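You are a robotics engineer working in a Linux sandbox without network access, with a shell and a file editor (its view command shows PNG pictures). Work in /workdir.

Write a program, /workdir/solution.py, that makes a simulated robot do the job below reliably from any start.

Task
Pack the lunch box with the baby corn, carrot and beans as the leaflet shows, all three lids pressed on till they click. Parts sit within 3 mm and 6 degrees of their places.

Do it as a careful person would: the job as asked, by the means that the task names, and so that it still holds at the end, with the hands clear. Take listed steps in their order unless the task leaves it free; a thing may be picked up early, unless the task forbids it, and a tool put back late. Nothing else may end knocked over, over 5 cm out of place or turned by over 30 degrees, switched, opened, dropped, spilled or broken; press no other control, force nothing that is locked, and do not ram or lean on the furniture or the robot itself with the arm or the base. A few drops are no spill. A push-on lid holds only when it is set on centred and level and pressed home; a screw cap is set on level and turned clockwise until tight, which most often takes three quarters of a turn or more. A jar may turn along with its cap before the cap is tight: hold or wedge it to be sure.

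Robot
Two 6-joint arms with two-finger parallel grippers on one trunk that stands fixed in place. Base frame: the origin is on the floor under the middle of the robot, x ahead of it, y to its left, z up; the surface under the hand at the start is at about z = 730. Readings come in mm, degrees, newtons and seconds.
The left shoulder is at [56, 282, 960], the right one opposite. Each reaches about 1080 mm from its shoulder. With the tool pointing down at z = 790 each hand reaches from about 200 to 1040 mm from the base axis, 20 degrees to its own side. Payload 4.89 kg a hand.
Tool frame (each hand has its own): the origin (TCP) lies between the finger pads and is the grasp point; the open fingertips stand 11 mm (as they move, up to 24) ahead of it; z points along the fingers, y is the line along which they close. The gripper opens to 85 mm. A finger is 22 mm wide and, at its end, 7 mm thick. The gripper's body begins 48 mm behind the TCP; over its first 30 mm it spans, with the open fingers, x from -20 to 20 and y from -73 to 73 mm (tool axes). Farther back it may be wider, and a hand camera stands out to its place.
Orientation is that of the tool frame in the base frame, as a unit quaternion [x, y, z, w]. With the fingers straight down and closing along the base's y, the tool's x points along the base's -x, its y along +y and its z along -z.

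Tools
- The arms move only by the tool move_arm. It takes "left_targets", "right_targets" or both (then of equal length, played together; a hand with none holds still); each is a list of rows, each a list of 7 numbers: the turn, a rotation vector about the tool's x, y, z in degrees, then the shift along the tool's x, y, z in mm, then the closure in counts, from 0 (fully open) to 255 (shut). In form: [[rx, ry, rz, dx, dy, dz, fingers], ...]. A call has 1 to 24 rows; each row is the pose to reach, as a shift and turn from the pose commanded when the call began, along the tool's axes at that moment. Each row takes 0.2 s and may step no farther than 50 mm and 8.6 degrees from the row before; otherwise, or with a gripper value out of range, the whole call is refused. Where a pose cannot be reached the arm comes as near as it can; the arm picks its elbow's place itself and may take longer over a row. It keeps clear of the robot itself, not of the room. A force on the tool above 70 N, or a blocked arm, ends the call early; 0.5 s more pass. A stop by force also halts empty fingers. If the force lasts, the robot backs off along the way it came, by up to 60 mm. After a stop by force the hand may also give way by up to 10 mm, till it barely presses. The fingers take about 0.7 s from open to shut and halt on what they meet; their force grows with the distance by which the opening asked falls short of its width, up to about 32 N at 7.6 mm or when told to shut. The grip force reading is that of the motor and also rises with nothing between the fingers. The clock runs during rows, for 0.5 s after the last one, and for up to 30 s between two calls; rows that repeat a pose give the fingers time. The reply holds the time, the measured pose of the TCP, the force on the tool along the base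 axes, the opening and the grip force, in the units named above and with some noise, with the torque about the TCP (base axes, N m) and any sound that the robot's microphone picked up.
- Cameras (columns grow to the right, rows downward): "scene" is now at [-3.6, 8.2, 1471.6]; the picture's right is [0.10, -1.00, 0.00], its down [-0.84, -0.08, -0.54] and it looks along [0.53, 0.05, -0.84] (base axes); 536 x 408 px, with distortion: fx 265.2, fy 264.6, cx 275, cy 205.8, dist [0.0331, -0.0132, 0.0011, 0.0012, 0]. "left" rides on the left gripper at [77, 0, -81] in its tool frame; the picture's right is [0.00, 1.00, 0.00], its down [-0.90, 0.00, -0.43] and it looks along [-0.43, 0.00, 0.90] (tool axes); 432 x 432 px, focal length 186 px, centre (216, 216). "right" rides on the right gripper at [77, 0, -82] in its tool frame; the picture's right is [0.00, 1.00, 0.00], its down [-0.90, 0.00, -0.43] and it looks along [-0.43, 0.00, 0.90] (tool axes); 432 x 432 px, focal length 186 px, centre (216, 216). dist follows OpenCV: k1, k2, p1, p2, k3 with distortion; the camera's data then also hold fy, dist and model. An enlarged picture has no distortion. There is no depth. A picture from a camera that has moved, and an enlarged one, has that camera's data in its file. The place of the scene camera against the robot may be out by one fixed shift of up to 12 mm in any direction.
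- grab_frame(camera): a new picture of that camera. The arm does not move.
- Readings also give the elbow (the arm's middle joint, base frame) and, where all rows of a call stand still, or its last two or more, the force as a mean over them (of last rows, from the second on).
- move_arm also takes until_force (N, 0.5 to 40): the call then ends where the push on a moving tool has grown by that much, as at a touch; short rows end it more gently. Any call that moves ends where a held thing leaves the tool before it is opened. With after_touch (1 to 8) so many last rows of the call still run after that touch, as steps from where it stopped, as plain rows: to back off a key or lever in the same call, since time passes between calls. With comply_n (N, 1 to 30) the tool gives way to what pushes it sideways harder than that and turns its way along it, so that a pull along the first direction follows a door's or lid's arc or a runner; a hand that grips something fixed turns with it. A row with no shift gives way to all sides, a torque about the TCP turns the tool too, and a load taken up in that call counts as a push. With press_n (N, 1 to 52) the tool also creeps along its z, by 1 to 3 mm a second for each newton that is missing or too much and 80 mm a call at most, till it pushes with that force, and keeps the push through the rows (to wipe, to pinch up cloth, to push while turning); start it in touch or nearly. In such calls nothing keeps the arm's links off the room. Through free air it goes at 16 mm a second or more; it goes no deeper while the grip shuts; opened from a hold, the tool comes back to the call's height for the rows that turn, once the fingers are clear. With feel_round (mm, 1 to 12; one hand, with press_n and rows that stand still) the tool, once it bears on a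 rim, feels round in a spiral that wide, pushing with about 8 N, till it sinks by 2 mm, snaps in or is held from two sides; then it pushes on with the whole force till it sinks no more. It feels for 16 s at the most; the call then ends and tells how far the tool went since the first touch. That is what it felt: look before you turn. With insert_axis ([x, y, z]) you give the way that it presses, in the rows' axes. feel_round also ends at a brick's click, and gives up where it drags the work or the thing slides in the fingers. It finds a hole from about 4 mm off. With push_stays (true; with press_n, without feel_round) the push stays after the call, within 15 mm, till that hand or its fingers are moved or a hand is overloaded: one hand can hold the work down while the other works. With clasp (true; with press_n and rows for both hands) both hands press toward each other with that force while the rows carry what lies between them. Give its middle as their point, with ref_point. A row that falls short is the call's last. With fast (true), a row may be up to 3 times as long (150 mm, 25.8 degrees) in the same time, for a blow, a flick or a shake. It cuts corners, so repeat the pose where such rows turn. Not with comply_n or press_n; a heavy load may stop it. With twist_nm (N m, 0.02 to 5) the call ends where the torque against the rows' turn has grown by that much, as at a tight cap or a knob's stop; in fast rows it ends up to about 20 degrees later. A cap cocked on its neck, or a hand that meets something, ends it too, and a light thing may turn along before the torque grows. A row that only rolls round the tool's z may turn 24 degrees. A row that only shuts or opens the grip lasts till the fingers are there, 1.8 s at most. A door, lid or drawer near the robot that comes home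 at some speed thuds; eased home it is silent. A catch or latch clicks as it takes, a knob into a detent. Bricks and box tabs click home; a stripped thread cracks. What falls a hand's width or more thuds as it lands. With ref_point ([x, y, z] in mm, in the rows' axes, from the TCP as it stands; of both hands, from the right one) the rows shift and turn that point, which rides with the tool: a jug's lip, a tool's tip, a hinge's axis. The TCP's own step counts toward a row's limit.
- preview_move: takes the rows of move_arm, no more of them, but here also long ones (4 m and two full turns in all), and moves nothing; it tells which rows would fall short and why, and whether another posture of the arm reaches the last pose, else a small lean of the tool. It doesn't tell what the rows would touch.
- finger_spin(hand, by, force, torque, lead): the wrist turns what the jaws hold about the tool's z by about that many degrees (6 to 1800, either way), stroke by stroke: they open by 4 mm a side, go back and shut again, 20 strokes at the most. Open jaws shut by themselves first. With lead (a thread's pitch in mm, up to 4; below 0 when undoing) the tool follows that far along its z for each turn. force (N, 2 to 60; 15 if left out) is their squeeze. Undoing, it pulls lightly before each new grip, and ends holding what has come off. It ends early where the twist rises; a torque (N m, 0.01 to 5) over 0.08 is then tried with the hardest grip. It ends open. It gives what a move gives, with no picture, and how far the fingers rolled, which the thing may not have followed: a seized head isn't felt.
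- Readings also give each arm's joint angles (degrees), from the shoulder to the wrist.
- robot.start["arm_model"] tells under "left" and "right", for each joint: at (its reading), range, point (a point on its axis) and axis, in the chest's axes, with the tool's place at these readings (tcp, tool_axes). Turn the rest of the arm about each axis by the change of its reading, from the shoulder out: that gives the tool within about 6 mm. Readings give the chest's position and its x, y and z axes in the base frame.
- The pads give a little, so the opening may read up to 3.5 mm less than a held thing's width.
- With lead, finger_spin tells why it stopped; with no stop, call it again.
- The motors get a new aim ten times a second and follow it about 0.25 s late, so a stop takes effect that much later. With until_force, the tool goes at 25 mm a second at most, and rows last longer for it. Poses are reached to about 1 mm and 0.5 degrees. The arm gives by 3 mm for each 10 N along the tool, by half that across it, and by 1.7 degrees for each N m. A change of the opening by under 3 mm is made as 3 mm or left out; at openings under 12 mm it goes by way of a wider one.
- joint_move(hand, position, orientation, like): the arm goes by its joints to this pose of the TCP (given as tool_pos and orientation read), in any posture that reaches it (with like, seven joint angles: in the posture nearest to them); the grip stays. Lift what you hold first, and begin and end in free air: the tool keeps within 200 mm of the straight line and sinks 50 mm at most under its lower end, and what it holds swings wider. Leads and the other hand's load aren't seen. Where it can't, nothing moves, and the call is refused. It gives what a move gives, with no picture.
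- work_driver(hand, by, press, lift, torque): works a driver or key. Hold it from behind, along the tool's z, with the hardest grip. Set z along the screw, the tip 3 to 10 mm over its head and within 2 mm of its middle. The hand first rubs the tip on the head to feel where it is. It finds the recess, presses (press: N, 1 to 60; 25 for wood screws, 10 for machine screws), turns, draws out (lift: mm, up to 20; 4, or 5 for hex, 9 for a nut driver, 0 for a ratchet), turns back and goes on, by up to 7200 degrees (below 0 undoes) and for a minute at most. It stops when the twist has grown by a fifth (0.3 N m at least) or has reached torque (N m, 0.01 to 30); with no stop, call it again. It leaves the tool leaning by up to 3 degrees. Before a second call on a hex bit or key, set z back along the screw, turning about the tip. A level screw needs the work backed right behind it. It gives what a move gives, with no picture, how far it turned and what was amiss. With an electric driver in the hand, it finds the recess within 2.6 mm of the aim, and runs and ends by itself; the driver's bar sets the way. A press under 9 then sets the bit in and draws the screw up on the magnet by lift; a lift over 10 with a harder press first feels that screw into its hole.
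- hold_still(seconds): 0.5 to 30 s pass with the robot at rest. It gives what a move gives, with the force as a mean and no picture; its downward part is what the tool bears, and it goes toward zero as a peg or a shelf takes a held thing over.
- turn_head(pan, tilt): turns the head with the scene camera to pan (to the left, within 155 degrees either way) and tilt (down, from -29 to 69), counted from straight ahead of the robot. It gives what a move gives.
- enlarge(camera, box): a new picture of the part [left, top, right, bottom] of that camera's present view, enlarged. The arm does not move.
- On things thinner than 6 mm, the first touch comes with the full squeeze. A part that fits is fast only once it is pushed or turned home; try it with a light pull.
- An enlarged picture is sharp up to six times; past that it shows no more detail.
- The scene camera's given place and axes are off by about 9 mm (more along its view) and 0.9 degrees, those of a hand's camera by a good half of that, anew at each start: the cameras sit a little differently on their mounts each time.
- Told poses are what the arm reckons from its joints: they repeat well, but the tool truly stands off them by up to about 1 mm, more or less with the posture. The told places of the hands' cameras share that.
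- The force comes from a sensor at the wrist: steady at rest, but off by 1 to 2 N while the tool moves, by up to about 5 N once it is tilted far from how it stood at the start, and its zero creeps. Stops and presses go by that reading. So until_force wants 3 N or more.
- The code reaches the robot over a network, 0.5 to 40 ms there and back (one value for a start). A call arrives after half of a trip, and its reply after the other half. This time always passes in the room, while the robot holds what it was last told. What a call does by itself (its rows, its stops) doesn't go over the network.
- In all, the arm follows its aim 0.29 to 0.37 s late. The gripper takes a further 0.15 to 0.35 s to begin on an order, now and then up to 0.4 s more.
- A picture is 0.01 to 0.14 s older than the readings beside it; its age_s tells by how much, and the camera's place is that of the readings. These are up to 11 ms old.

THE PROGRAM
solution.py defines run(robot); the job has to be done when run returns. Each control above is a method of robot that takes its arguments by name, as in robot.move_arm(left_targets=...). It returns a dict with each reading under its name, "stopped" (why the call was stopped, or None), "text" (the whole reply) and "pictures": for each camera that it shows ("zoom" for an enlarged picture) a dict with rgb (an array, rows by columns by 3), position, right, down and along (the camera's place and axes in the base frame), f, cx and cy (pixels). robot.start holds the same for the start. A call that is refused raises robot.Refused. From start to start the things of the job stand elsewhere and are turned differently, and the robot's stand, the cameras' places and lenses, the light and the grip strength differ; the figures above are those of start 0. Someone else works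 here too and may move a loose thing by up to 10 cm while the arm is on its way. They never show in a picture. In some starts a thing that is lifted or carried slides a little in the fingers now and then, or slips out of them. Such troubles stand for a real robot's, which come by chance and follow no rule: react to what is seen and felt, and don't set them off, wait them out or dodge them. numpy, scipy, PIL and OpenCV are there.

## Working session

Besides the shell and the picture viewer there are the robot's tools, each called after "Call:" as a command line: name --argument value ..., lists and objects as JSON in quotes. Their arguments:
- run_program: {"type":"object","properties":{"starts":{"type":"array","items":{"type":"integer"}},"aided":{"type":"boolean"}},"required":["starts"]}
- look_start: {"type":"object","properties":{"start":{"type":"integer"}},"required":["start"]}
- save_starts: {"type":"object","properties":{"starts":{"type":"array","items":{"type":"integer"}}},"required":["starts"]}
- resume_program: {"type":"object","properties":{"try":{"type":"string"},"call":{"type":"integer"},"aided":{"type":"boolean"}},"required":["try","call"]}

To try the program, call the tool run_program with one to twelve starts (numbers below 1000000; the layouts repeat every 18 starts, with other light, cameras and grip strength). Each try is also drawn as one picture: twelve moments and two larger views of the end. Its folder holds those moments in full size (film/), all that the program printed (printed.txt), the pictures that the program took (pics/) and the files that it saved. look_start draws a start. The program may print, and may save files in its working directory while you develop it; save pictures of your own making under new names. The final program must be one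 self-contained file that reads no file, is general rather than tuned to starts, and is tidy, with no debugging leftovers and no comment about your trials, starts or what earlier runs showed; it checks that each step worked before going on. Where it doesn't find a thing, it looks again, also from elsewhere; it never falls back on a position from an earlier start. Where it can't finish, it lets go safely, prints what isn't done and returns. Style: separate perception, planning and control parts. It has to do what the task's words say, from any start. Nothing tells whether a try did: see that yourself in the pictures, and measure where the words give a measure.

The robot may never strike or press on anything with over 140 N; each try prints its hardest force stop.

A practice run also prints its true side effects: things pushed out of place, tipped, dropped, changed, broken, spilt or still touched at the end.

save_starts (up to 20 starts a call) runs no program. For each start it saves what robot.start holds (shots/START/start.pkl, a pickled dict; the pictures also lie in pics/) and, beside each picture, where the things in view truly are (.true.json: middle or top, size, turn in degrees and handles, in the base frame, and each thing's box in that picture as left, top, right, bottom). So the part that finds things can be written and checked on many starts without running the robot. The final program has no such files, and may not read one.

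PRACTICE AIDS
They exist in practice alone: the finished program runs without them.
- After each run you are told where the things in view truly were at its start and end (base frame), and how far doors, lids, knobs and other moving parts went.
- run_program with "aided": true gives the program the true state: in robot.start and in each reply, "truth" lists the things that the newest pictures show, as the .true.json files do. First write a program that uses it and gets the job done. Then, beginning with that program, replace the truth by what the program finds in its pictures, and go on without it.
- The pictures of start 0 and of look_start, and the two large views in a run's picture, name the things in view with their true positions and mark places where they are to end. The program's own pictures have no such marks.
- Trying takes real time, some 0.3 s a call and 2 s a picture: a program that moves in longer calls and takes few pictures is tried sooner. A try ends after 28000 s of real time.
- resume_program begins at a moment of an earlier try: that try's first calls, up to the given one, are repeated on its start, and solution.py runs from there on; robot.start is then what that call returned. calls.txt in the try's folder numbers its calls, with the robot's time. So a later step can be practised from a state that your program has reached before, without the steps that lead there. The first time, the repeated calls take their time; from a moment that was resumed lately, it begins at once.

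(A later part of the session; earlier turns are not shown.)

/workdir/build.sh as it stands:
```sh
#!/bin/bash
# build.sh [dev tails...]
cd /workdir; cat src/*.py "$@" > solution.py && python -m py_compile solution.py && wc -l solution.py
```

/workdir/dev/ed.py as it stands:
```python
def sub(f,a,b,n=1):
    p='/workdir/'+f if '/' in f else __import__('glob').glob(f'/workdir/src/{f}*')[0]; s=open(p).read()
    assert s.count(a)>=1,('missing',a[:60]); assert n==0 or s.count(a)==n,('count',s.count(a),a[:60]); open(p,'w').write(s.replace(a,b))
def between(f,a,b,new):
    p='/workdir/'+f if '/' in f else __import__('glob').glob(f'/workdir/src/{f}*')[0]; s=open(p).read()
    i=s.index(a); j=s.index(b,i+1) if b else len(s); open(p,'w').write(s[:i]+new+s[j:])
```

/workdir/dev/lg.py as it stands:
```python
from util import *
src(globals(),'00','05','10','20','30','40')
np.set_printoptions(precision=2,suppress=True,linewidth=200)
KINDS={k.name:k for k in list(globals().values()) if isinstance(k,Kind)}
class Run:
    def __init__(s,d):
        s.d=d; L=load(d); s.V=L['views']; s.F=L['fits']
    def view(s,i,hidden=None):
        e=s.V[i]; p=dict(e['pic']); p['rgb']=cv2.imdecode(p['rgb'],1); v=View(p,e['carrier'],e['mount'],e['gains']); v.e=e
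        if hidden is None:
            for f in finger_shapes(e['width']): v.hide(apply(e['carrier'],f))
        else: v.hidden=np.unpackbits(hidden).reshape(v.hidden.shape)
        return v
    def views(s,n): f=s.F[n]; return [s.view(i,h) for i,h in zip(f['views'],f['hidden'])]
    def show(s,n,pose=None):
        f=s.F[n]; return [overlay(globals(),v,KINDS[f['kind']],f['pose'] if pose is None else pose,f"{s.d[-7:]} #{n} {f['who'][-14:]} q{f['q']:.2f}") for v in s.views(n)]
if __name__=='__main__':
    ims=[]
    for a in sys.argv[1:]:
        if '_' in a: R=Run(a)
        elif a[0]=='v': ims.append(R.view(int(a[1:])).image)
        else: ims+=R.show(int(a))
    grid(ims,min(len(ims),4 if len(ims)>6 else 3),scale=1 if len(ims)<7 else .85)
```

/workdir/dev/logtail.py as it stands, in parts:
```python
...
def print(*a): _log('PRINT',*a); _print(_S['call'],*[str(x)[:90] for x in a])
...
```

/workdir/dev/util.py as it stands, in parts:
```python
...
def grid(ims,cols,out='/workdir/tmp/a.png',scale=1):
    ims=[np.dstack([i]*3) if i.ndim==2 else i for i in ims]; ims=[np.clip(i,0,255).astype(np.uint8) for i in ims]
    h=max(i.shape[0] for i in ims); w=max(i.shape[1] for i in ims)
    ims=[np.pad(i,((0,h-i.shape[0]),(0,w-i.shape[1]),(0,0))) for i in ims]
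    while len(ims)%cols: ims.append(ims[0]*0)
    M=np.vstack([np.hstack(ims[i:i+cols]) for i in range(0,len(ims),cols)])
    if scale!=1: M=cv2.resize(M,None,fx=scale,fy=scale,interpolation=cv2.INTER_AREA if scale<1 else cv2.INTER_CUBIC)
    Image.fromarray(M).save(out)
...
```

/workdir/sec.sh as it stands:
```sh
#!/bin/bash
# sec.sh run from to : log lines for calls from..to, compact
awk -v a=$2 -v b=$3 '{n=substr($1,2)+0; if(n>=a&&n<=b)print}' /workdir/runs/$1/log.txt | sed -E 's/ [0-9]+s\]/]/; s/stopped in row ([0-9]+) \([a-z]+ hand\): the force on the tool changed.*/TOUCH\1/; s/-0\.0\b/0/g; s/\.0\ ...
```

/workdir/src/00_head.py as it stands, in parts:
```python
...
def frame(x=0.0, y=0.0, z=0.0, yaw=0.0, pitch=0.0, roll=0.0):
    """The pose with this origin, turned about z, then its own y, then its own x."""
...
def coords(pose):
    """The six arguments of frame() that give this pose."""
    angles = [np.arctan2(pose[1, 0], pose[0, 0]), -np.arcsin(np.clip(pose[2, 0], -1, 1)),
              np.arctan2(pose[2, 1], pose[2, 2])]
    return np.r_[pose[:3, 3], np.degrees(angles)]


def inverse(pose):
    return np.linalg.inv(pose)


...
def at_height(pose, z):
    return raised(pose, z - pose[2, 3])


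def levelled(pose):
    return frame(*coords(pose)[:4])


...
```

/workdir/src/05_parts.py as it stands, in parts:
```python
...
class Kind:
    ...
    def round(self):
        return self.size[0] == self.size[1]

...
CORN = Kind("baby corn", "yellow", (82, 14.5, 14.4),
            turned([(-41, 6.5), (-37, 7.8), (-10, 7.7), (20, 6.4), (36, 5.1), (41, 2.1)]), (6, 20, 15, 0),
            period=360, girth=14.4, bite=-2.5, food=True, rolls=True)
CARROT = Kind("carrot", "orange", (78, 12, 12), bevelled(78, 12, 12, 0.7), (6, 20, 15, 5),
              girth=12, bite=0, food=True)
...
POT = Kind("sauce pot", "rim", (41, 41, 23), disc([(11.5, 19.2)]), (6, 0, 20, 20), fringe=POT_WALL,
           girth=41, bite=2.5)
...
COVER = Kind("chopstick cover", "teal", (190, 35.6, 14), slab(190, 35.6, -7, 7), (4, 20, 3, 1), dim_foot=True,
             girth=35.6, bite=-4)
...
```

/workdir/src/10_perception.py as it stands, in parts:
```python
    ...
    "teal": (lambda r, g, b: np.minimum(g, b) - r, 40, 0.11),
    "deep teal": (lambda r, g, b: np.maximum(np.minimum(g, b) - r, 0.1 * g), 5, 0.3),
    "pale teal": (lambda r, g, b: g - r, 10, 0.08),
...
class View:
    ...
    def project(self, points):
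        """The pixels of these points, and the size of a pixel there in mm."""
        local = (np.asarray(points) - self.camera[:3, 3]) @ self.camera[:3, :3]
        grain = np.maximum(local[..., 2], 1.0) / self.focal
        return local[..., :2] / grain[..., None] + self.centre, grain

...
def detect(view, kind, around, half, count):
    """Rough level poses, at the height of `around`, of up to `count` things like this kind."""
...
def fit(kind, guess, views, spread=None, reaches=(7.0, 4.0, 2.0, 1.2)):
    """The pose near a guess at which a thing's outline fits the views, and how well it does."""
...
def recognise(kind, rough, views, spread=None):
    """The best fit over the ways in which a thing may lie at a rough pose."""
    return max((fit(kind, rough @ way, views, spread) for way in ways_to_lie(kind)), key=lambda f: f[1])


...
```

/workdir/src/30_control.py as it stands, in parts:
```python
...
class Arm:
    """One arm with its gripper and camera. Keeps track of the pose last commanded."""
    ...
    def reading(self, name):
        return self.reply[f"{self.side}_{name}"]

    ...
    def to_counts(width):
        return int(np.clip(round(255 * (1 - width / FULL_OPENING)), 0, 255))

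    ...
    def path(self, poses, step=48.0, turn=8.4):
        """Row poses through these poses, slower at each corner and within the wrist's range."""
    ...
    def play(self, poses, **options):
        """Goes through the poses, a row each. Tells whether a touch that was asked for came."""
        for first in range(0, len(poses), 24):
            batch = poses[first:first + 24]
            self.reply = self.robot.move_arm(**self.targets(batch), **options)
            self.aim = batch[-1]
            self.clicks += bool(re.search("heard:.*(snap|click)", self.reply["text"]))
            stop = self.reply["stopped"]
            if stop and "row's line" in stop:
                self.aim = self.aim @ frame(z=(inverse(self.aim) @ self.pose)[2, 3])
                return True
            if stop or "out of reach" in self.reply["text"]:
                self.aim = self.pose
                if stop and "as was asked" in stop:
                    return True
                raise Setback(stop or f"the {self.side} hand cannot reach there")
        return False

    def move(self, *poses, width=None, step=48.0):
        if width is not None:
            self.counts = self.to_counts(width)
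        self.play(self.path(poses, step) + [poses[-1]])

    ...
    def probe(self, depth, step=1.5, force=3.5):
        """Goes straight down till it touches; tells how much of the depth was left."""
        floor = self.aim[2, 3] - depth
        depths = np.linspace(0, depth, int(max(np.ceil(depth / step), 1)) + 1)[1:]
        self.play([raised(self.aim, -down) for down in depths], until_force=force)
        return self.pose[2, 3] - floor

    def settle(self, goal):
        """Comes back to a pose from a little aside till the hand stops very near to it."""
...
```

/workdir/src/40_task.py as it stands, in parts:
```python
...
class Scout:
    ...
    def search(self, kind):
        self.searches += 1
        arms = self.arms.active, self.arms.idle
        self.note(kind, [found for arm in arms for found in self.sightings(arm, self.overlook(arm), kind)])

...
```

```bash
cd /workdir && grep -E "NOTE (sauce pot|carrot) " runs/024_start11/log.txt runs/024_start4/log.txt | cut -c1-260 | head -6; ./sec.sh 024_start11 312 329 170 | grep -E "recognise|fit" | head -5; ./sec.sh 024_start4 243 258 170 | grep -E "recognise|fit" | head -5; cd dev; python - <<'E'
from lg import *
R=Run('024_start11'); ims=[]
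for i,e in enumerate(R.V):
    if 'overlook' in e['who'] and len(ims)<4:
        v=R.view(i); px,g=v.project(np.array([[790,36,750.]])); u,w=px[0]
        if 25<u<407 and 25<w<407:
            print(i,e['side'],u,w,g); ims.append(cv2.resize(v.image[int(w)-25:int(w)+25,int(u)-25:int(u)+25],(432,432),interpolation=cv2.INTER_CUBIC))
            around = frame(573 + 40, v.camera[1, 3], POT.resting_z)
            print([ (coords(p)[:2].round(), round(recognise(POT,p,[v],(20,20,0,0,20,20))[1],2)) for p in detect(v,POT,around,330,6)])
R8=Run('024_start8'); ims+=R8.show(291)+R8.show(293)
grid(ims,3)
E
```

```text
runs/024_start11/log.txt:[68 61s] NOTE carrot [[559.0, 440.0, 748.0, 10.0], [655.0, 252.0, 748.0, 60.0], [764.0, 279.0, 748.0, 22.0]] of [([559.0, 440.0], 0.99), ([655.0, 252.0], 0.98), ([764.0, 279.0], 0.79), ([464.0, 205.0], 0.67), ([701.0, 115.0], 0.58), ([
runs/024_start11/log.txt:[68 61s] NOTE sauce pot [] of []
runs/024_start11/log.txt:[68 61s] NOTE sauce pot lid [[548.0, -266.0, 748.0, 90.0]] of [([548.0, -266.0], 1.0)]
runs/024_start11/log.txt:[382 499s] NOTE carrot [[474.0, 195.0, 748.0, 136.0]] of [([474.0, 195.0], 1.0), ([572.0, 62.0], 0.93), ([573.0, 30.0], 0.91), ([485.0, 185.0], 0.67), ([699.0, -56.0], 0.65), ([415.0, 196.0], 0.51), ([572.0, 36.0], 0.13), ([421.0, -101
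runs/024_start11/log.txt:[538 710s] NOTE sauce pot [] of []
runs/024_start11/log.txt:[547 721s] NOTE sauce pot [] of []
[313] fit #196 check/tidy/check_row/check_base/measure box [573.6,30.7,764,0,0,0] d [0.1,0.1,0,0.1,0,0] q 1
[314] fit #197 check/tidy/check_row/find_row carrot [573.5,59.6,754.2,-0.7,0,0] d [-0.1,-0.2,2.2,0,0,0] q 1 ERR [0.5,0.6,2.2] 180 0
[317] recognise #198 inspect/sight carrot [764.3,279,748,22.1,0,0] d [0,0,0,0,0,0] q 0 ERR [205.3,-163,12] 4 0
[320] recognise #199 inspect/sight carrot [764.3,279,748,22.1,0,0] d [0,0,0,0,0,0] q 0 ERR [205.3,-163,12] 4 0
[323] recognise #200 inspect/sight carrot [764.7,278,748,22.1,0,0] d [0,-1.1,0,0,0,0] q 0.01 ERR [205.7,-164,12] 4 0
[243] fit #170 check/tidy/check_row/find_row baby corn [423.9,34.6,756.8,0.1,0,0] d [0.2,0.4,3.6,0,0,0] q 0.92 ERR [-0.1,0.6,3.8] 0 44
[243] fit #171 check/tidy/check_row/find_row baby corn [423.3,67.7,756.7,-1.5,0,0] d [0.3,-0.3,3.5,0,0,0] q 0.92 ERR [-0.7,-0.3,3.7] -1 1
[243] fit #172 check/tidy/check_row/find_row baby corn [422.8,50.7,757.8,-0.7,0,0] d [0.3,0,4.6,0.1,0,0] q 0.91 ERR [-0.2,-0.3,4.8] -1 1
[246] recognise #173 inspect/sight carrot [351.4,211.3,748,59.6,0,0] d [0,0,0,0,0,0] q 0 ERR [-201.6,12.3,0] -118 0
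[249] recognise #174 inspect/sight carrot [351.4,211.3,748,59.6,0,0] d [0,0,0,0,0,0] q 0 ERR [-201.6,12.3,0] -118 0
133 left 260.19124347849834 397.744715983224 [1.28]
[(array([554., 119.]), np.float64(0.49)), (array([586., 117.]), np.float64(0.48)), (array([534.,  83.]), np.float64(0.54)), (array([534., -43.]), np.float64(0.39)), (array([535.,  48.]), np.float64(0.44)), (array([613., -43.]), np.float64(0.55))]
139 right 187.81678453473705 397.58004930592114 [1.29]
[(array([577., 100.]), np.float64(0.41)), (array([613.,  97.]), np.float64(0.48)), (array([613.,  43.]), np.float64(0.37)), (array([534., -38.]), np.float64(0.36)), (array([548.,  68.]), np.float64(0.49)), (array([534.,  98.]), np.float64(0.47))]
190 left 261.75313778787785 397.0208795879682 [1.28]
[(array([590., 116.]), np.float64(0.43)), (array([554., 117.]), np.float64(0.46)), (array([534., -43.]), np.float64(0.43)), (array([534.,  83.]), np.float64(0.54)), (array([612.,  84.]), np.float64(0.49)), (array([536., -13.]), np.float64(0.42))]
191 right 186.37735060673128 397.04021715625015 [1.29]
[(array([600.,  -6.]), np.float64(0.43)), (array([556.,  -6.]), np.float64(0.38)), (array([560.,  99.]), np.float64(0.4)), (array([596.,  24.]), np.float64(0.41)), (array([598.,  95.]), np.float64(0.51)), (array([556.,  38.]), np.float64(0.41))]
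```

View /workdir/tmp/a.png

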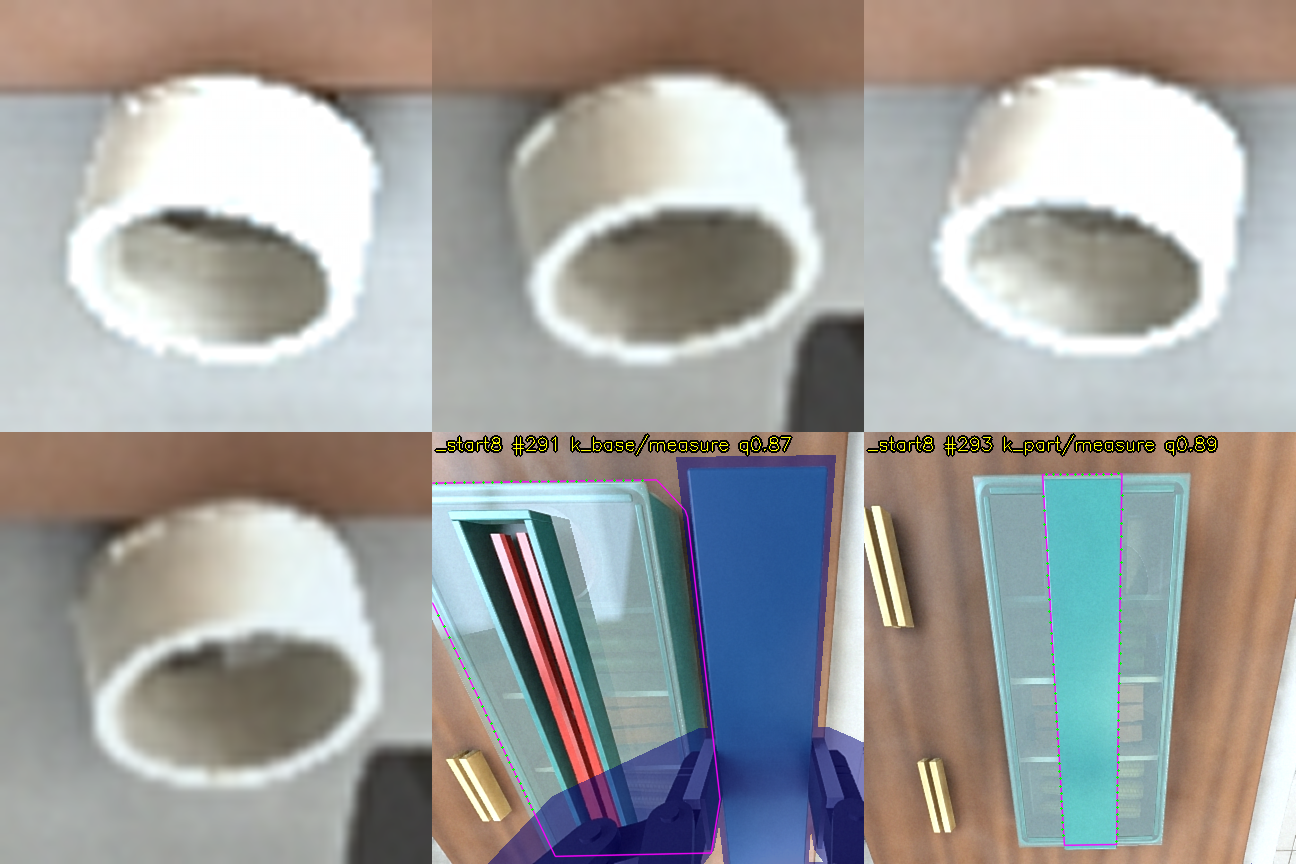

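```bash
cd /workdir && python - <<'E'
import sys; sys.path.insert(0,'dev')
from ed import *
sub('30','''            self.aim = batch[-1]
''','''            start, self.aim = self.aim, batch[-1]
''')
sub('30','''                self.aim = self.aim @ frame(z=(inverse(self.aim) @ self.pose)[2, 3])
''','''                way = (self.aim - start)[:3, 3]
                short = (self.aim - self.pose)[:3, 3] @ way / max(way @ way, 1e-9)
                self.aim = frame(*-short * way) @ self.aim
''')
E
cat > dev/exp_lid.py <<'E'

def run(robot):
    robot.start['pictures']['right']=robot.grab_frame(camera='right')['pictures']['right']
    arm=Arm(robot,'right'); arm.counts=arm.to_counts(17)
    h0=frame(473.3,-121.8,826.6,89.8)
    for dx,dy,dyaw in [(0,0,0),(0,0,.5),(0,0,-.5),(.7,0,0),(-.7,0,0),(0,.7,0),(0,-.7,0),(.7,.7,0),(-.7,.7,0),(.7,-.7,0),(-.7,-.7,0),(0,0,.25),(0,0,-.25),(0,0,-.75),(0,0,-1),(0,0,1),(.5,0,-.5),(-.5,0,-.5),(0,.5,-.5),(0,-.5,-.5),(1,0,-.5),(-1,0,-.5),(0,1,-.5),(0,-1,-.5)]:
        h=frame(dx,dy)@h0@frame(yaw=dyaw)
        arm.move(at_height(arm.aim,826.6)); arm.move(h); arm.settle(h); arm.probe(12)
        print((dx,dy,dyaw),np.round(coords(arm.pose)-coords(h0),2)[:4],arm.reading('torque')[:2])
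    T=robot.grab_frame(camera='scene')['truth']; print([t['centre'] for t in T if 'box' in t['name']])
E
./build.sh dev/exp_lid.py
```

```text
1494 solution.py
```

Call:
resume_program --try "024_start2" --call 737 --aided true

```text
start 2: the program ran to its end; ended at 1196 s after 125 calls; force stops 0; side effects: lb lid is still touched; picture: runs/025_start2/film.png
truly, at the start (base frame, mm): divider middle [597.0, -45.0, 757.0], turned 0.0 degrees; divider middle [597.0, -195.0, 757.0], turned 0.0 degrees; baby corn cob middle [642.0, 231.0, 749.0], turned 56.0 degrees; carrot baton middle [632.0, 125.0, 748.0], turned -70.0 degrees; trimmed bean middle [440.0, 259.0, 747.0], turned 2.0 degrees; baby corn cob middle [551.0, 137.0, 749.0], turned -149.0 degrees; carrot baton middle [534.0, 285.0, 747.0], turned -111.0 degrees; trimmed bean middle [377.0, 207.0, 747.0], turned 12.0 degrees; baby corn cob middle [697.0, 7.0, 737.0], turned 79.0 degrees; carrot baton middle [343.0, -81.0, 748.0], turned -68.0 degrees; trimmed bean middle [434.0, 148.0, 747.0], turned -35.0 degrees; sauce pot middle [339.0, -217.0, 753.0], turned 109.0 degrees; short chopstick middle [365.0, -395.0, 754.0], turned -90.0 degrees; short chopstick middle [405.0, -395.0, 754.0], turned -90.0 degrees; sauce pot lid middle [453.0, -370.0, 748.0], turned -90.0 degrees; lunch box lid middle [613.0, -395.0, 752.0], turned -90.0 degrees
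truly, at the end (base frame, mm): divider middle [474.0, -80.0, 761.0], turned 89.0 degrees; divider middle [474.0, -130.0, 761.0], turned -91.0 degrees; baby corn cob middle [475.0, -51.0, 753.0], turned 0.0 degrees; carrot baton middle [473.0, -92.0, 752.0], turned 0.0 degrees; trimmed bean middle [474.0, -154.0, 751.0], turned 0.0 degrees; baby corn cob middle [474.0, -33.0, 753.0], turned 0.0 degrees; carrot baton middle [474.0, -121.0, 752.0], turned 180.0 degrees; trimmed bean middle [474.0, -167.0, 751.0], turned 0.0 degrees; baby corn cob middle [473.0, -67.0, 753.0], turned 1.0 degrees; carrot baton middle [474.0, -107.0, 752.0], turned 179.0 degrees; trimmed bean middle [474.0, -140.0, 751.0], turned -1.0 degrees; sauce pot middle [474.0, -199.0, 757.0], turned 97.0 degrees; short chopstick middle [365.0, -395.0, 754.0], turned -90.0 degrees; short chopstick middle [405.0, -395.0, 754.0], turned -90.0 degrees; sauce pot lid middle [474.0, -199.0, 770.0], turned -146.0 degrees; lunch box lid middle [474.0, -123.0, 796.0], turned -91.0 degrees
(0, 0, 0) [ 0.4   0.3  -5.5   0.04] [-0.02, -0.01]
(0, 0, 0.5) [ 0.4   0.3  -5.7   0.36] [-0.03, 0.04]
(0, 0, -0.5) [ 0.3   0.3  -2.8  -0.45] [0.02, 0.02]
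(0.7, 0, 0) [ 0.6   0.1  -3.    0.04] [0.03, 0.04]
(-0.7, 0, 0) [-0.2   0.3  -5.7  -0.12] [-0.06, 0.04]
(0, 0.7, 0) [ 0.3   0.8  -3.7  -0.12] [-0.03, 0.02]
(0, -0.7, 0) [ 0.4  -0.2  -2.8  -0.12] [0.0, 0.04]
(0.7, 0.7, 0) [ 0.8   0.6  -5.4  -0.12] [-0.03, 0.0]
(-0.7, 0.7, 0) [-0.3   1.2  -3.   -0.12] [-0.05, 0.03]
(0.7, -0.7, 0) [ 0.9  -0.3  -2.6  -0.12] [-0.05, 0.02]
(-0.7, -0.7, 0) [-0.4  -0.4  -2.7   0.04] [-0.03, 0.0]
(0, 0, 0.25) [ 0.4  0.1 -5.4  0.2] [0.03, 0.03]
(0, 0, -0.25) [ 0.5   0.4  -5.5  -0.29] [0.09, -0.01]
(0, 0, -0.75) [ 0.3   0.5  -3.   -0.45] [0.05, 0.04]
(0, 0, -1) [ 0.1   0.3  -1.9  -0.93] [-0.17, 0.09]
(0, 0, 1) [-0.3   0.2  -2.    1.01] [0.03, 0.06]
(0.5, 0, -0.5) [ 0.6   0.2  -5.4  -0.45] [-0.09, -0.05]
(-0.5, 0, -0.5) [ 0.1   0.2  -5.6  -0.45] [0.01, 0.0]
(0, 0.5, -0.5) [ 0.4   0.4  -5.3  -0.45] [-0.04, 0.05]
(0, -0.5, -0.5) [ 0.1  -0.5  -5.5  -0.45] [0.02, -0.03]
(1, 0, -0.5) [ 0.9   0.   -3.4  -0.29] [-0.01, 0.06]
(-1, 0, -0.5) [-0.1   0.1  -5.1  -0.45] [0.12, -0.06]
(0, 1, -0.5) [ 0.3   0.8  -3.1  -0.45] [-0.01, 0.05]
(0, -1, -0.5) [ 0.6  -0.9  -2.1  -0.45] [-0.09, 0.04]
[[474.0, -123.0, 796.0]]
```

```bash
cd /workdir/dev && cat > p8.py <<'E'
from lg import *
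import glob,collections
res=collections.defaultdict(list)
for d in sorted(glob.glob('../runs/024_*')+glob.glob('../runs/017_*')):
    R=Run(d.split('/')[-1])
    for n,f in enumerate(R.F):
        if 'check_hold' not in f['who']: continue
        k=KINDS[f['kind']]; V=R.views(n); g=f['guess']; t=f['truth']
        slid=t and g[2,3]-t['centre'][2]>2.5
        row=[]
        for up in (0,4):
            for sp in [(10,.5,0),(1,.5,3)]:
                p,q=fit(k,g@frame(z=up),V,(*sp,.5*(not k.round),0,0)); c=coords(inverse(g)@p); row+=[c[0],c[2],q]
        if slid: print(d[-10:],n,k.name,np.round(row[:6],2))
        else: res[k.name].append(row)
print('   no slide: fixed(x z q) free | slide: fixed, free')
for k,v in res.items():
    v=np.array(v); print(k,len(v)); print('  mean',v.mean(0)); print('  sd  ',v.std(0))
E
python p8.py
```

```text
024_start2 297 box lid [ 1.19  0.    0.64 -0.08 -4.86  0.92]
024_start4 267 sauce pot lid [-1.75  0.    0.55  0.71 -4.6   1.  ]
024_start4 270 sauce pot lid [-0.41  0.    0.92  0.41 -1.21  1.  ]
   no slide: fixed(x z q) free | slide: fixed, free
divider 16
  mean [-0.08 -0.    0.86 -0.01  0.03  0.86  0.15  4.    0.85  0.03  3.38  0.85]
  sd   [0.35 0.   0.03 0.08 0.17 0.02 0.49 0.   0.04 0.08 0.16 0.03]
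baby corn 23
  mean [-0.2   0.    0.85 -0.21  0.76  0.84 -0.93  4.    0.75 -0.77  3.33  0.77]
  sd   [0.76 0.   0.13 0.65 1.21 0.14 1.21 0.   0.14 0.88 1.25 0.15]
carrot 21
  mean [-0.21  0.    0.9  -0.18  0.46  0.9  -0.63  4.    0.69 -0.22  0.69  0.91]
  sd   [0.36 0.   0.09 0.37 0.61 0.1  1.43 0.   0.12 0.46 0.61 0.1 ]
bean 21
  mean [-0.14  0.    0.84 -0.14 -0.64  0.87 -0.46  4.    0.54 -0.21 -0.21  0.85]
  sd   [0.5  0.   0.12 0.38 0.88 0.11 1.37 0.   0.09 0.31 0.8  0.12]
sauce pot 6
  mean [-0.13  0.    0.93  0.49 -0.69  0.99 -3.74  4.    0.5   0.41 -0.61  0.99]
  sd   [0.42 0.   0.02 0.32 0.21 0.02 0.54 0.   0.09 0.31 0.22 0.02]
sauce pot lid 15
  mean [ 0.03 -0.    0.96  0.88 -1.32  1.   -1.81  4.    0.54  0.81 -1.23  1.  ]
  sd   [0.16 0.   0.1  0.27 0.49 0.   0.17 0.   0.01 0.27 0.49 0.  ]
box lid 4
  mean [-0.04  0.    0.89  0.07  0.35  0.94  1.04  4.    0.68  0.11  0.5   0.95]
  sd   [0.49 0.   0.12 0.17 1.83 0.03 0.46 0.   0.13 0.19 1.88 0.02]
chopstick 6
  mean [ 0.01  0.    1.    0.01 -0.34  1.    0.    4.    1.   -0.02  2.27  1.  ]
  sd   [0.25 0.   0.   0.18 0.31 0.   0.72 0.   0.   0.44 0.36 0.  ]
chopstick cover 6
  mean [-0.1   0.    1.   -0.22  1.08  1.   -0.43  4.    0.98 -0.24  1.38  1.  ]
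  sd   [0.39 0.   0.   0.22 0.19 0.   0.68 0.   0.03 0.21 0.2  0.  ]
```

```bash
cd /workdir && python - <<'E'
import re,numpy as np
for s in (8,4):
    L=open(f'runs/024_start{s}/log.txt').read().split('\n'); out=[]
    for i,l in enumerate(L):
        if 'SETTLE' in l:
            p=L[i-1]; side=p.split()[2]; yaw=eval(re.search(r'\d (\[.*?\])',p).group(1))[3]; m=eval(re.findall(r'\[[^\]]*,[^\]]*\]',l)[0]); c,sn=np.cos(np.radians(yaw)),np.sin(np.radians(yaw))
            out.append(f"{l.split()[0][1:]}{side} n{l.split()[3]} {c*m[0]-sn*m[1]:.1f},{sn*m[0]+c*m[1]:.1f},{m[2]:.1f}")
    print(s,' | '.join(out))
E
```

```text
8 83l n1 -0.1,0.0,0.1 | 107r n2 0.2,-0.5,-0.3 | 133l n4 1.5,0.5,-0.3 | 142l n2 1.3,0.2,-0.1 | 168l n3 1.4,0.2,-0.4 | 181l n6 1.3,0.2,-0.7 | 199l n6 0.6,0.1,0.3 | 213l n2 1.0,0.5,-0.6 | 242l n3 1.0,0.2,-0.6 | 263l n2 1.8,0.8,-0.3 | 286l n4 1.9,0.1,-0.4 | 308l n3 1.6,0.5,-0.3 | 330l n3 1.8,0.5,-0.2 | 341l n4 1.4,0.4,-0.6 | 357l n4 1.5,-0.1,-0.7 | 388l n7 1.3,0.3,-0.6 | 408l n1 1.9,0.5,-0.5 | 430l n2 1.8,-0.1,-0.6 | 461r n8 -1.4,0.1,-0.6 | 511r n4 -1.5,-0.0,-0.1 | 544r n4 -1.4,-0.1,-0.1 | 570r n4 -1.2,0.1,-0.5 | 595r n2 -1.6,0.6,-0.1
4 81l n5 0.2,0.3,-0.3 | 127r n0 0.1,-0.1,0.4 | 167l n4 0.0,0.2,0.1 | 176l n2 0.1,-0.8,0.5 | 205l n5 0.4,0.0,0.1 | 213l n1 -0.2,-0.7,0.7 | 237l n2 -0.1,0.0,0.9 | 274l n1 -0.1,-0.3,0.5 | 286l n5 0.0,0.2,0.0 | 310l n1 -0.5,-0.3,0.5 | 360l n1 -0.1,-0.2,0.6 | 387l n8 -0.1,-0.3,0.7 | 397l n3 -0.3,-0.3,1.2 | 410l n1 -0.6,-0.4,0.3 | 437l n3 -0.9,-0.6,0.8 | 474l n3 -0.5,-0.4,0.9 | 497r n2 -0.3,0.9,0.4 | 520r n1 -0.5,0.4,-0.3 | 535r n0 -0.0,0.2,0.0 | 566r n2 -0.3,-0.1,0.3 | 584r n3 -0.4,-0.5,-0.4 | 617r n4 -0.3,-0.4,-0.0
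```

```bash
cd /workdir && (./sec.sh 024_start2 156 157; ./sec.sh 024_start2 167 189 190; ./sec.sh 024_start2 576 587 ) | grep -v -E "fit #|settle [0-9]|find_row|travel" | sed -E 's/check\/tidy\///; s/ T \[[^]]*\]//'; cd dev; cat > p9.py <<'E'
from lg import *
import glob,dataclasses
C2=dataclasses.replace(COVER,tint='deep teal')
a=[];b=[]
for d in sorted(glob.glob('../runs/024_*')+glob.glob('../runs/01[5-7]_*')):
    R=Run(d.split('/')[-1])
    for n,f in enumerate(R.F):
        if f['kind']=='chopstick cover' and f['q']>.55:
            p,q=globals()[f['f']](C2,f['guess'],R.views(n),*f['args']); print(d[-10:],f['who'][-12:],round(f['q'],2),round(q,2),coords(inverse(f['pose'])@p)[:4])
        if f['who'].endswith('inspect') and f['f']=='fit' and f['kind'] in('carrot','baby corn') and f['q']>.55:
            k,o=(CORN,CARROT) if f['kind']=='baby corn' else (CARROT,CORN)
            (a if k is CORN else b).append([round(float(recognise(x,levelled(f['pose']),R.views(n))[1]),2) for x in (k,o)])
print(sorted(a,key=lambda x:x[0]-x[1])[:8],len(a)); print(sorted(b,key=lambda x:x[0]-x[1])[:8],len(b))
E
python p9.py
```

```text
[156] RELEASE [0,9.5,16]
[157] l lower 4 [475.3,-56.6,825.1,0,0.2,0.2] F [0.7,-0.1,0.7] w 14 19.5 
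[170] SETTLE 3 [0.32,0.16,0.51,0.34,0,0] [-0.08,0.09,0.21,-0.07,0.16,0]
[171] l sweep/probe 14 [467.7,-53.8,788.5,-86.6,0.2,0] F [0.6,-0.9,0.7] w 14 0 
[172] l sweep/probe 7 [467.7,-54.1,784.3,-86.6,0.2,0] F [0.7,-0.7,1.8] w 14 0 TOUCH7
[173] l sweep 1 [467.7,-54.1,784.4,-86.6,0.2,0] F [0.4,-0.6,1.7] w 14 0 
[174] l sweep 10 [469.2,-65.9,784.3,-86.6,0.2,0] F [0.1,0,0.8] w 14 0.1 
[178] ROW baby corn v72 [[-0.3,-0.1,-0.1],[-2.3,17.5,2.9]] true [([-1.5,17.1,-0.2],0,1),([-3.5,0.1,-0.2],3,1)] ROLL 14 [468.4,-54,784.5,-87.2,0,0] [469,-65.9,784.5,-87.2,0,0]
[182] SETTLE 3 [0.31,0.13,0.21,0.16,0,0] [0.2,0.04,0.61,0,0,0]
[183] l sweep/probe 14 [467.6,-54.2,788.5,-87.2,0,0] F [0.9,-0.2,1.4] w 13.7 0 
[184] l sweep/probe 7 [467.7,-54.2,784.4,-87.2,0,0] F [0.7,-0.6,1.5] w 13.7 0 TOUCH7
[185] l sweep 1 [467.7,-54.2,784.5,-87.2,0,0] F [0.5,-0.6,1.5] w 13.7 0 
[186] l sweep 10 [468.9,-66.6,785.2,-87.2,0,0] F [0.8,-0.5,2.7] w 13.7 0.1 
[187] l sweep 1 [469.3,-65.7,785.3,-87.2,0,0] F [0.8,-0.3,3.6] w 13.7 0.1 
[188] l sweep 1 [469.3,-65.7,785.3,-87.2,0,0] F [0.4,-0.4,3.8] w 13.7 0.1 
[580] SETTLE 4 [-3.56,-0.27,0.01,0.27,0.08,0.08] [-0.06,0.03,0.41,-0.13,0,0.16]
[581] l sweep/probe 14 [470.9,-145.7,784,-90.1,0.1,0.1] F [0.5,-0.1,1.4] w 14.4 0 
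[582] l sweep/probe 7 [470.9,-146,781.1,-90.1,0.1,0.1] F [0.2,-0.7,2.1] w 14.4 0 TOUCH7
[583] l sweep 1 [470.9,-146,781.2,-90.1,0.1,0.1] F [0.3,-0.7,1.6] w 14.4 0.1 
[584] l sweep 5 [470.7,-150.9,781.4,-90.1,0.1,0.1] F [0.3,0.1,3] w 14.4 0 
[585] l sweep 1 [470.9,-152.6,781.3,-90,0.2,0] F [-1.4,0,3] w 14.4 0.7 
[586] l sweep 1 [470.6,-153,781.2,-90,0.1,0.1] F [0.7,0,3.3] w 14.4 0 Traceback (most recent call last):
  File "/workdir/dev/p9.py", line 6, in <module>
    R=Run(d.split('/')[-1])
  File "/workdir/dev/lg.py", line 7, in __init__
    s.d=d; L=load(d); s.V=L['views']; s.F=L['fits']
             ~~~~^^^
  File "/workdir/dev/util.py", line 11, in load
    def load(d): return pickle.load(open(f'/workdir/runs/{d}/log.pkl','rb'))
                                    ~~~~^^^^^^^^^^^^^^^^^^^^^^^^^^^^^^^^^^^
FileNotFoundError: [Errno 2] No such file or directory: '/workdir/runs/015_start0/log.pkl'
```

```bash
cd /workdir/dev; sed -i 's/01\[5-7\]/01[6-7]/' p9.py; python p9.py
```

```text
016_start2 ey/sightings 0.81 1.0 [-12.14   0.65  -0.86  -0.03]
016_start2 ey/sightings 0.75 1.0 [-7.92  0.56  0.4  -0.13]
016_start2 ey/sightings 0.62 0.55 [-10.96   2.87   0.02  -0.1 ]
016_start8 ey/sightings 1.0 1.0 [-0.76  0.64 -0.95 -0.02]
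016_start8 ey/sightings 1.0 0.77 [-0.07  0.12 -1.67 -0.1 ]
016_start8 ey/sightings 0.84 0.52 [-11.06   3.38   0.52  -0.11]
17_start11 ey/sightings 0.9 0.52 [-1.57  3.14  0.   -0.14]
17_start11 ey/sightings 1.0 1.0 [-1.02  1.07 -0.    0.03]
17_start11 ey/sightings 1.0 0.77 [-0.67  0.73 -0.02  0.6 ]
017_start2 ey/sightings 1.0 1.0 [-0.79  0.87 -0.   -0.08]
017_start2 ey/sightings 1.0 1.0 [-0.37  0.53 -0.01  0.2 ]
017_start2 ey/sightings 0.67 0.55 [-3.    2.99  0.   -0.23]
017_start2 ey/sightings 0.56 0.56 [-18.52  -0.39   0.09  -0.05]
017_start4 ey/sightings 1.0 1.0 [-0.86  0.87 -0.   -0.02]
017_start4 ey/sightings 1.0 0.62 [-0.5   0.77 -0.01  0.38]
017_start4 ey/sightings 0.59 0.28 [-17.93   1.81   0.01  -0.49]
017_start4 ey/sightings 0.94 0.57 [ 0.42  2.11  0.   -0.64]
017_start4 ey/sightings 0.9 0.47 [-0.32  2.96 -0.    3.42]
017_start8 ey/sightings 1.0 1.0 [-0.94  0.9  -0.   -0.05]
017_start8 ey/sightings 1.0 0.79 [-0.23  0.57 -0.    0.1 ]
017_start8 ey/sightings 0.74 0.52 [-1.77  2.72  0.01  0.09]
017_start8 nspect/sight 1.0 0.95 [ 0.3  -0.08 -1.52 -0.32]
017_start8 etch/inspect 1.0 1.0 [-0.02  0.01 -1.32 -0.07]
017_start8 etch/inspect 1.0 0.99 [-0.02  0.01 -1.32 -0.07]
017_start8 t/check_hold 1.0 1.0 [-0.19  0.03  0.    0.03]
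017_start8 t/check_hold 1.0 1.0 [-0.18  0.06  0.    0.01]
017_start8 t/check_hold 1.0 1.0 [-0.17  0.08  0.    0.01]
017_start8 t/check_hold 1.0 1.0 [-0.18  0.07  0.    0.01]
24_start11 ey/sightings 0.98 0.48 [-1.26  3.26  0.   -0.01]
24_start11 ey/sightings 1.0 1.0 [-1.04  1.05 -0.    0.02]
24_start11 ey/sightings 1.0 0.68 [-0.64  0.77 -0.02  0.58]
024_start2 ey/sightings 1.0 1.0 [-0.79  0.87 -0.    0.02]
024_start2 ey/sightings 1.0 0.95 [-0.4   0.48 -0.01  0.31]
024_start2 ey/sightings 0.69 0.52 [-10.8    3.07   0.02  -0.19]
024_start2 nspect/sight 1.0 1.0 [ 0.21 -0.03 -1.31 -0.22]
024_start2 etch/inspect 1.0 0.99 [-0.    0.02 -1.24 -0.06]
024_start2 etch/inspect 1.0 0.99 [-0.01  0.02 -1.24 -0.07]
024_start2 t/check_hold 1.0 1.0 [ 0.18 -0.01 -0.    0.01]
024_start2 part/measure 0.89 0.94 [ 1.63  0.15  0.   -0.14]
024_start4 ey/sightings 1.0 1.0 [-0.86  0.84 -0.    0.04]
024_start4 ey/sightings 1.0 0.62 [-0.46  0.69 -0.01  0.34]
024_start4 ey/sightings 0.68 0.29 [-8.97  2.07  0.   -0.04]
024_start4 ey/sightings 0.61 0.29 [-1.88  3.04  0.01 -0.18]
024_start4 ey/sightings 0.92 0.57 [ 0.5   2.75  0.   -0.1 ]
024_start4 ey/sightings 0.93 0.47 [-0.18  3.03 -0.    3.14]
024_start8 ey/sightings 1.0 1.0 [-0.93  0.87 -0.01  0.06]
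024_start8 ey/sightings 1.0 0.76 [-0.2   0.63 -0.    0.03]
024_start8 ey/sightings 0.82 0.55 [-11.03   2.92  -0.01   0.06]
024_start8 nspect/sight 1.0 0.93 [ 0.22 -0.05 -1.41 -0.26]
024_start8 etch/inspect 1.0 0.96 [-0.04  0.01 -1.32 -0.05]
024_start8 etch/inspect 1.0 0.96 [-0.04  0.01 -1.32 -0.05]
024_start8 t/check_hold 1.0 1.0 [ 0.18 -0.06  0.    0.02]
024_start8 part/measure 0.89 1.0 [ 1.55  0.16  0.   -0.16]
[[0.94, 0.57], [0.96, 0.59], [0.97, 0.6], [0.98, 0.59], [0.99, 0.56], [0.99, 0.56], [0.98, 0.54], [0.97, 0.52]] 30
[[1.0, 0.66], [0.9, 0.53], [0.85, 0.47], [0.91, 0.51], [0.87, 0.46], [1.0, 0.59], [1.0, 0.58], [1.0, 0.58]] 24
```

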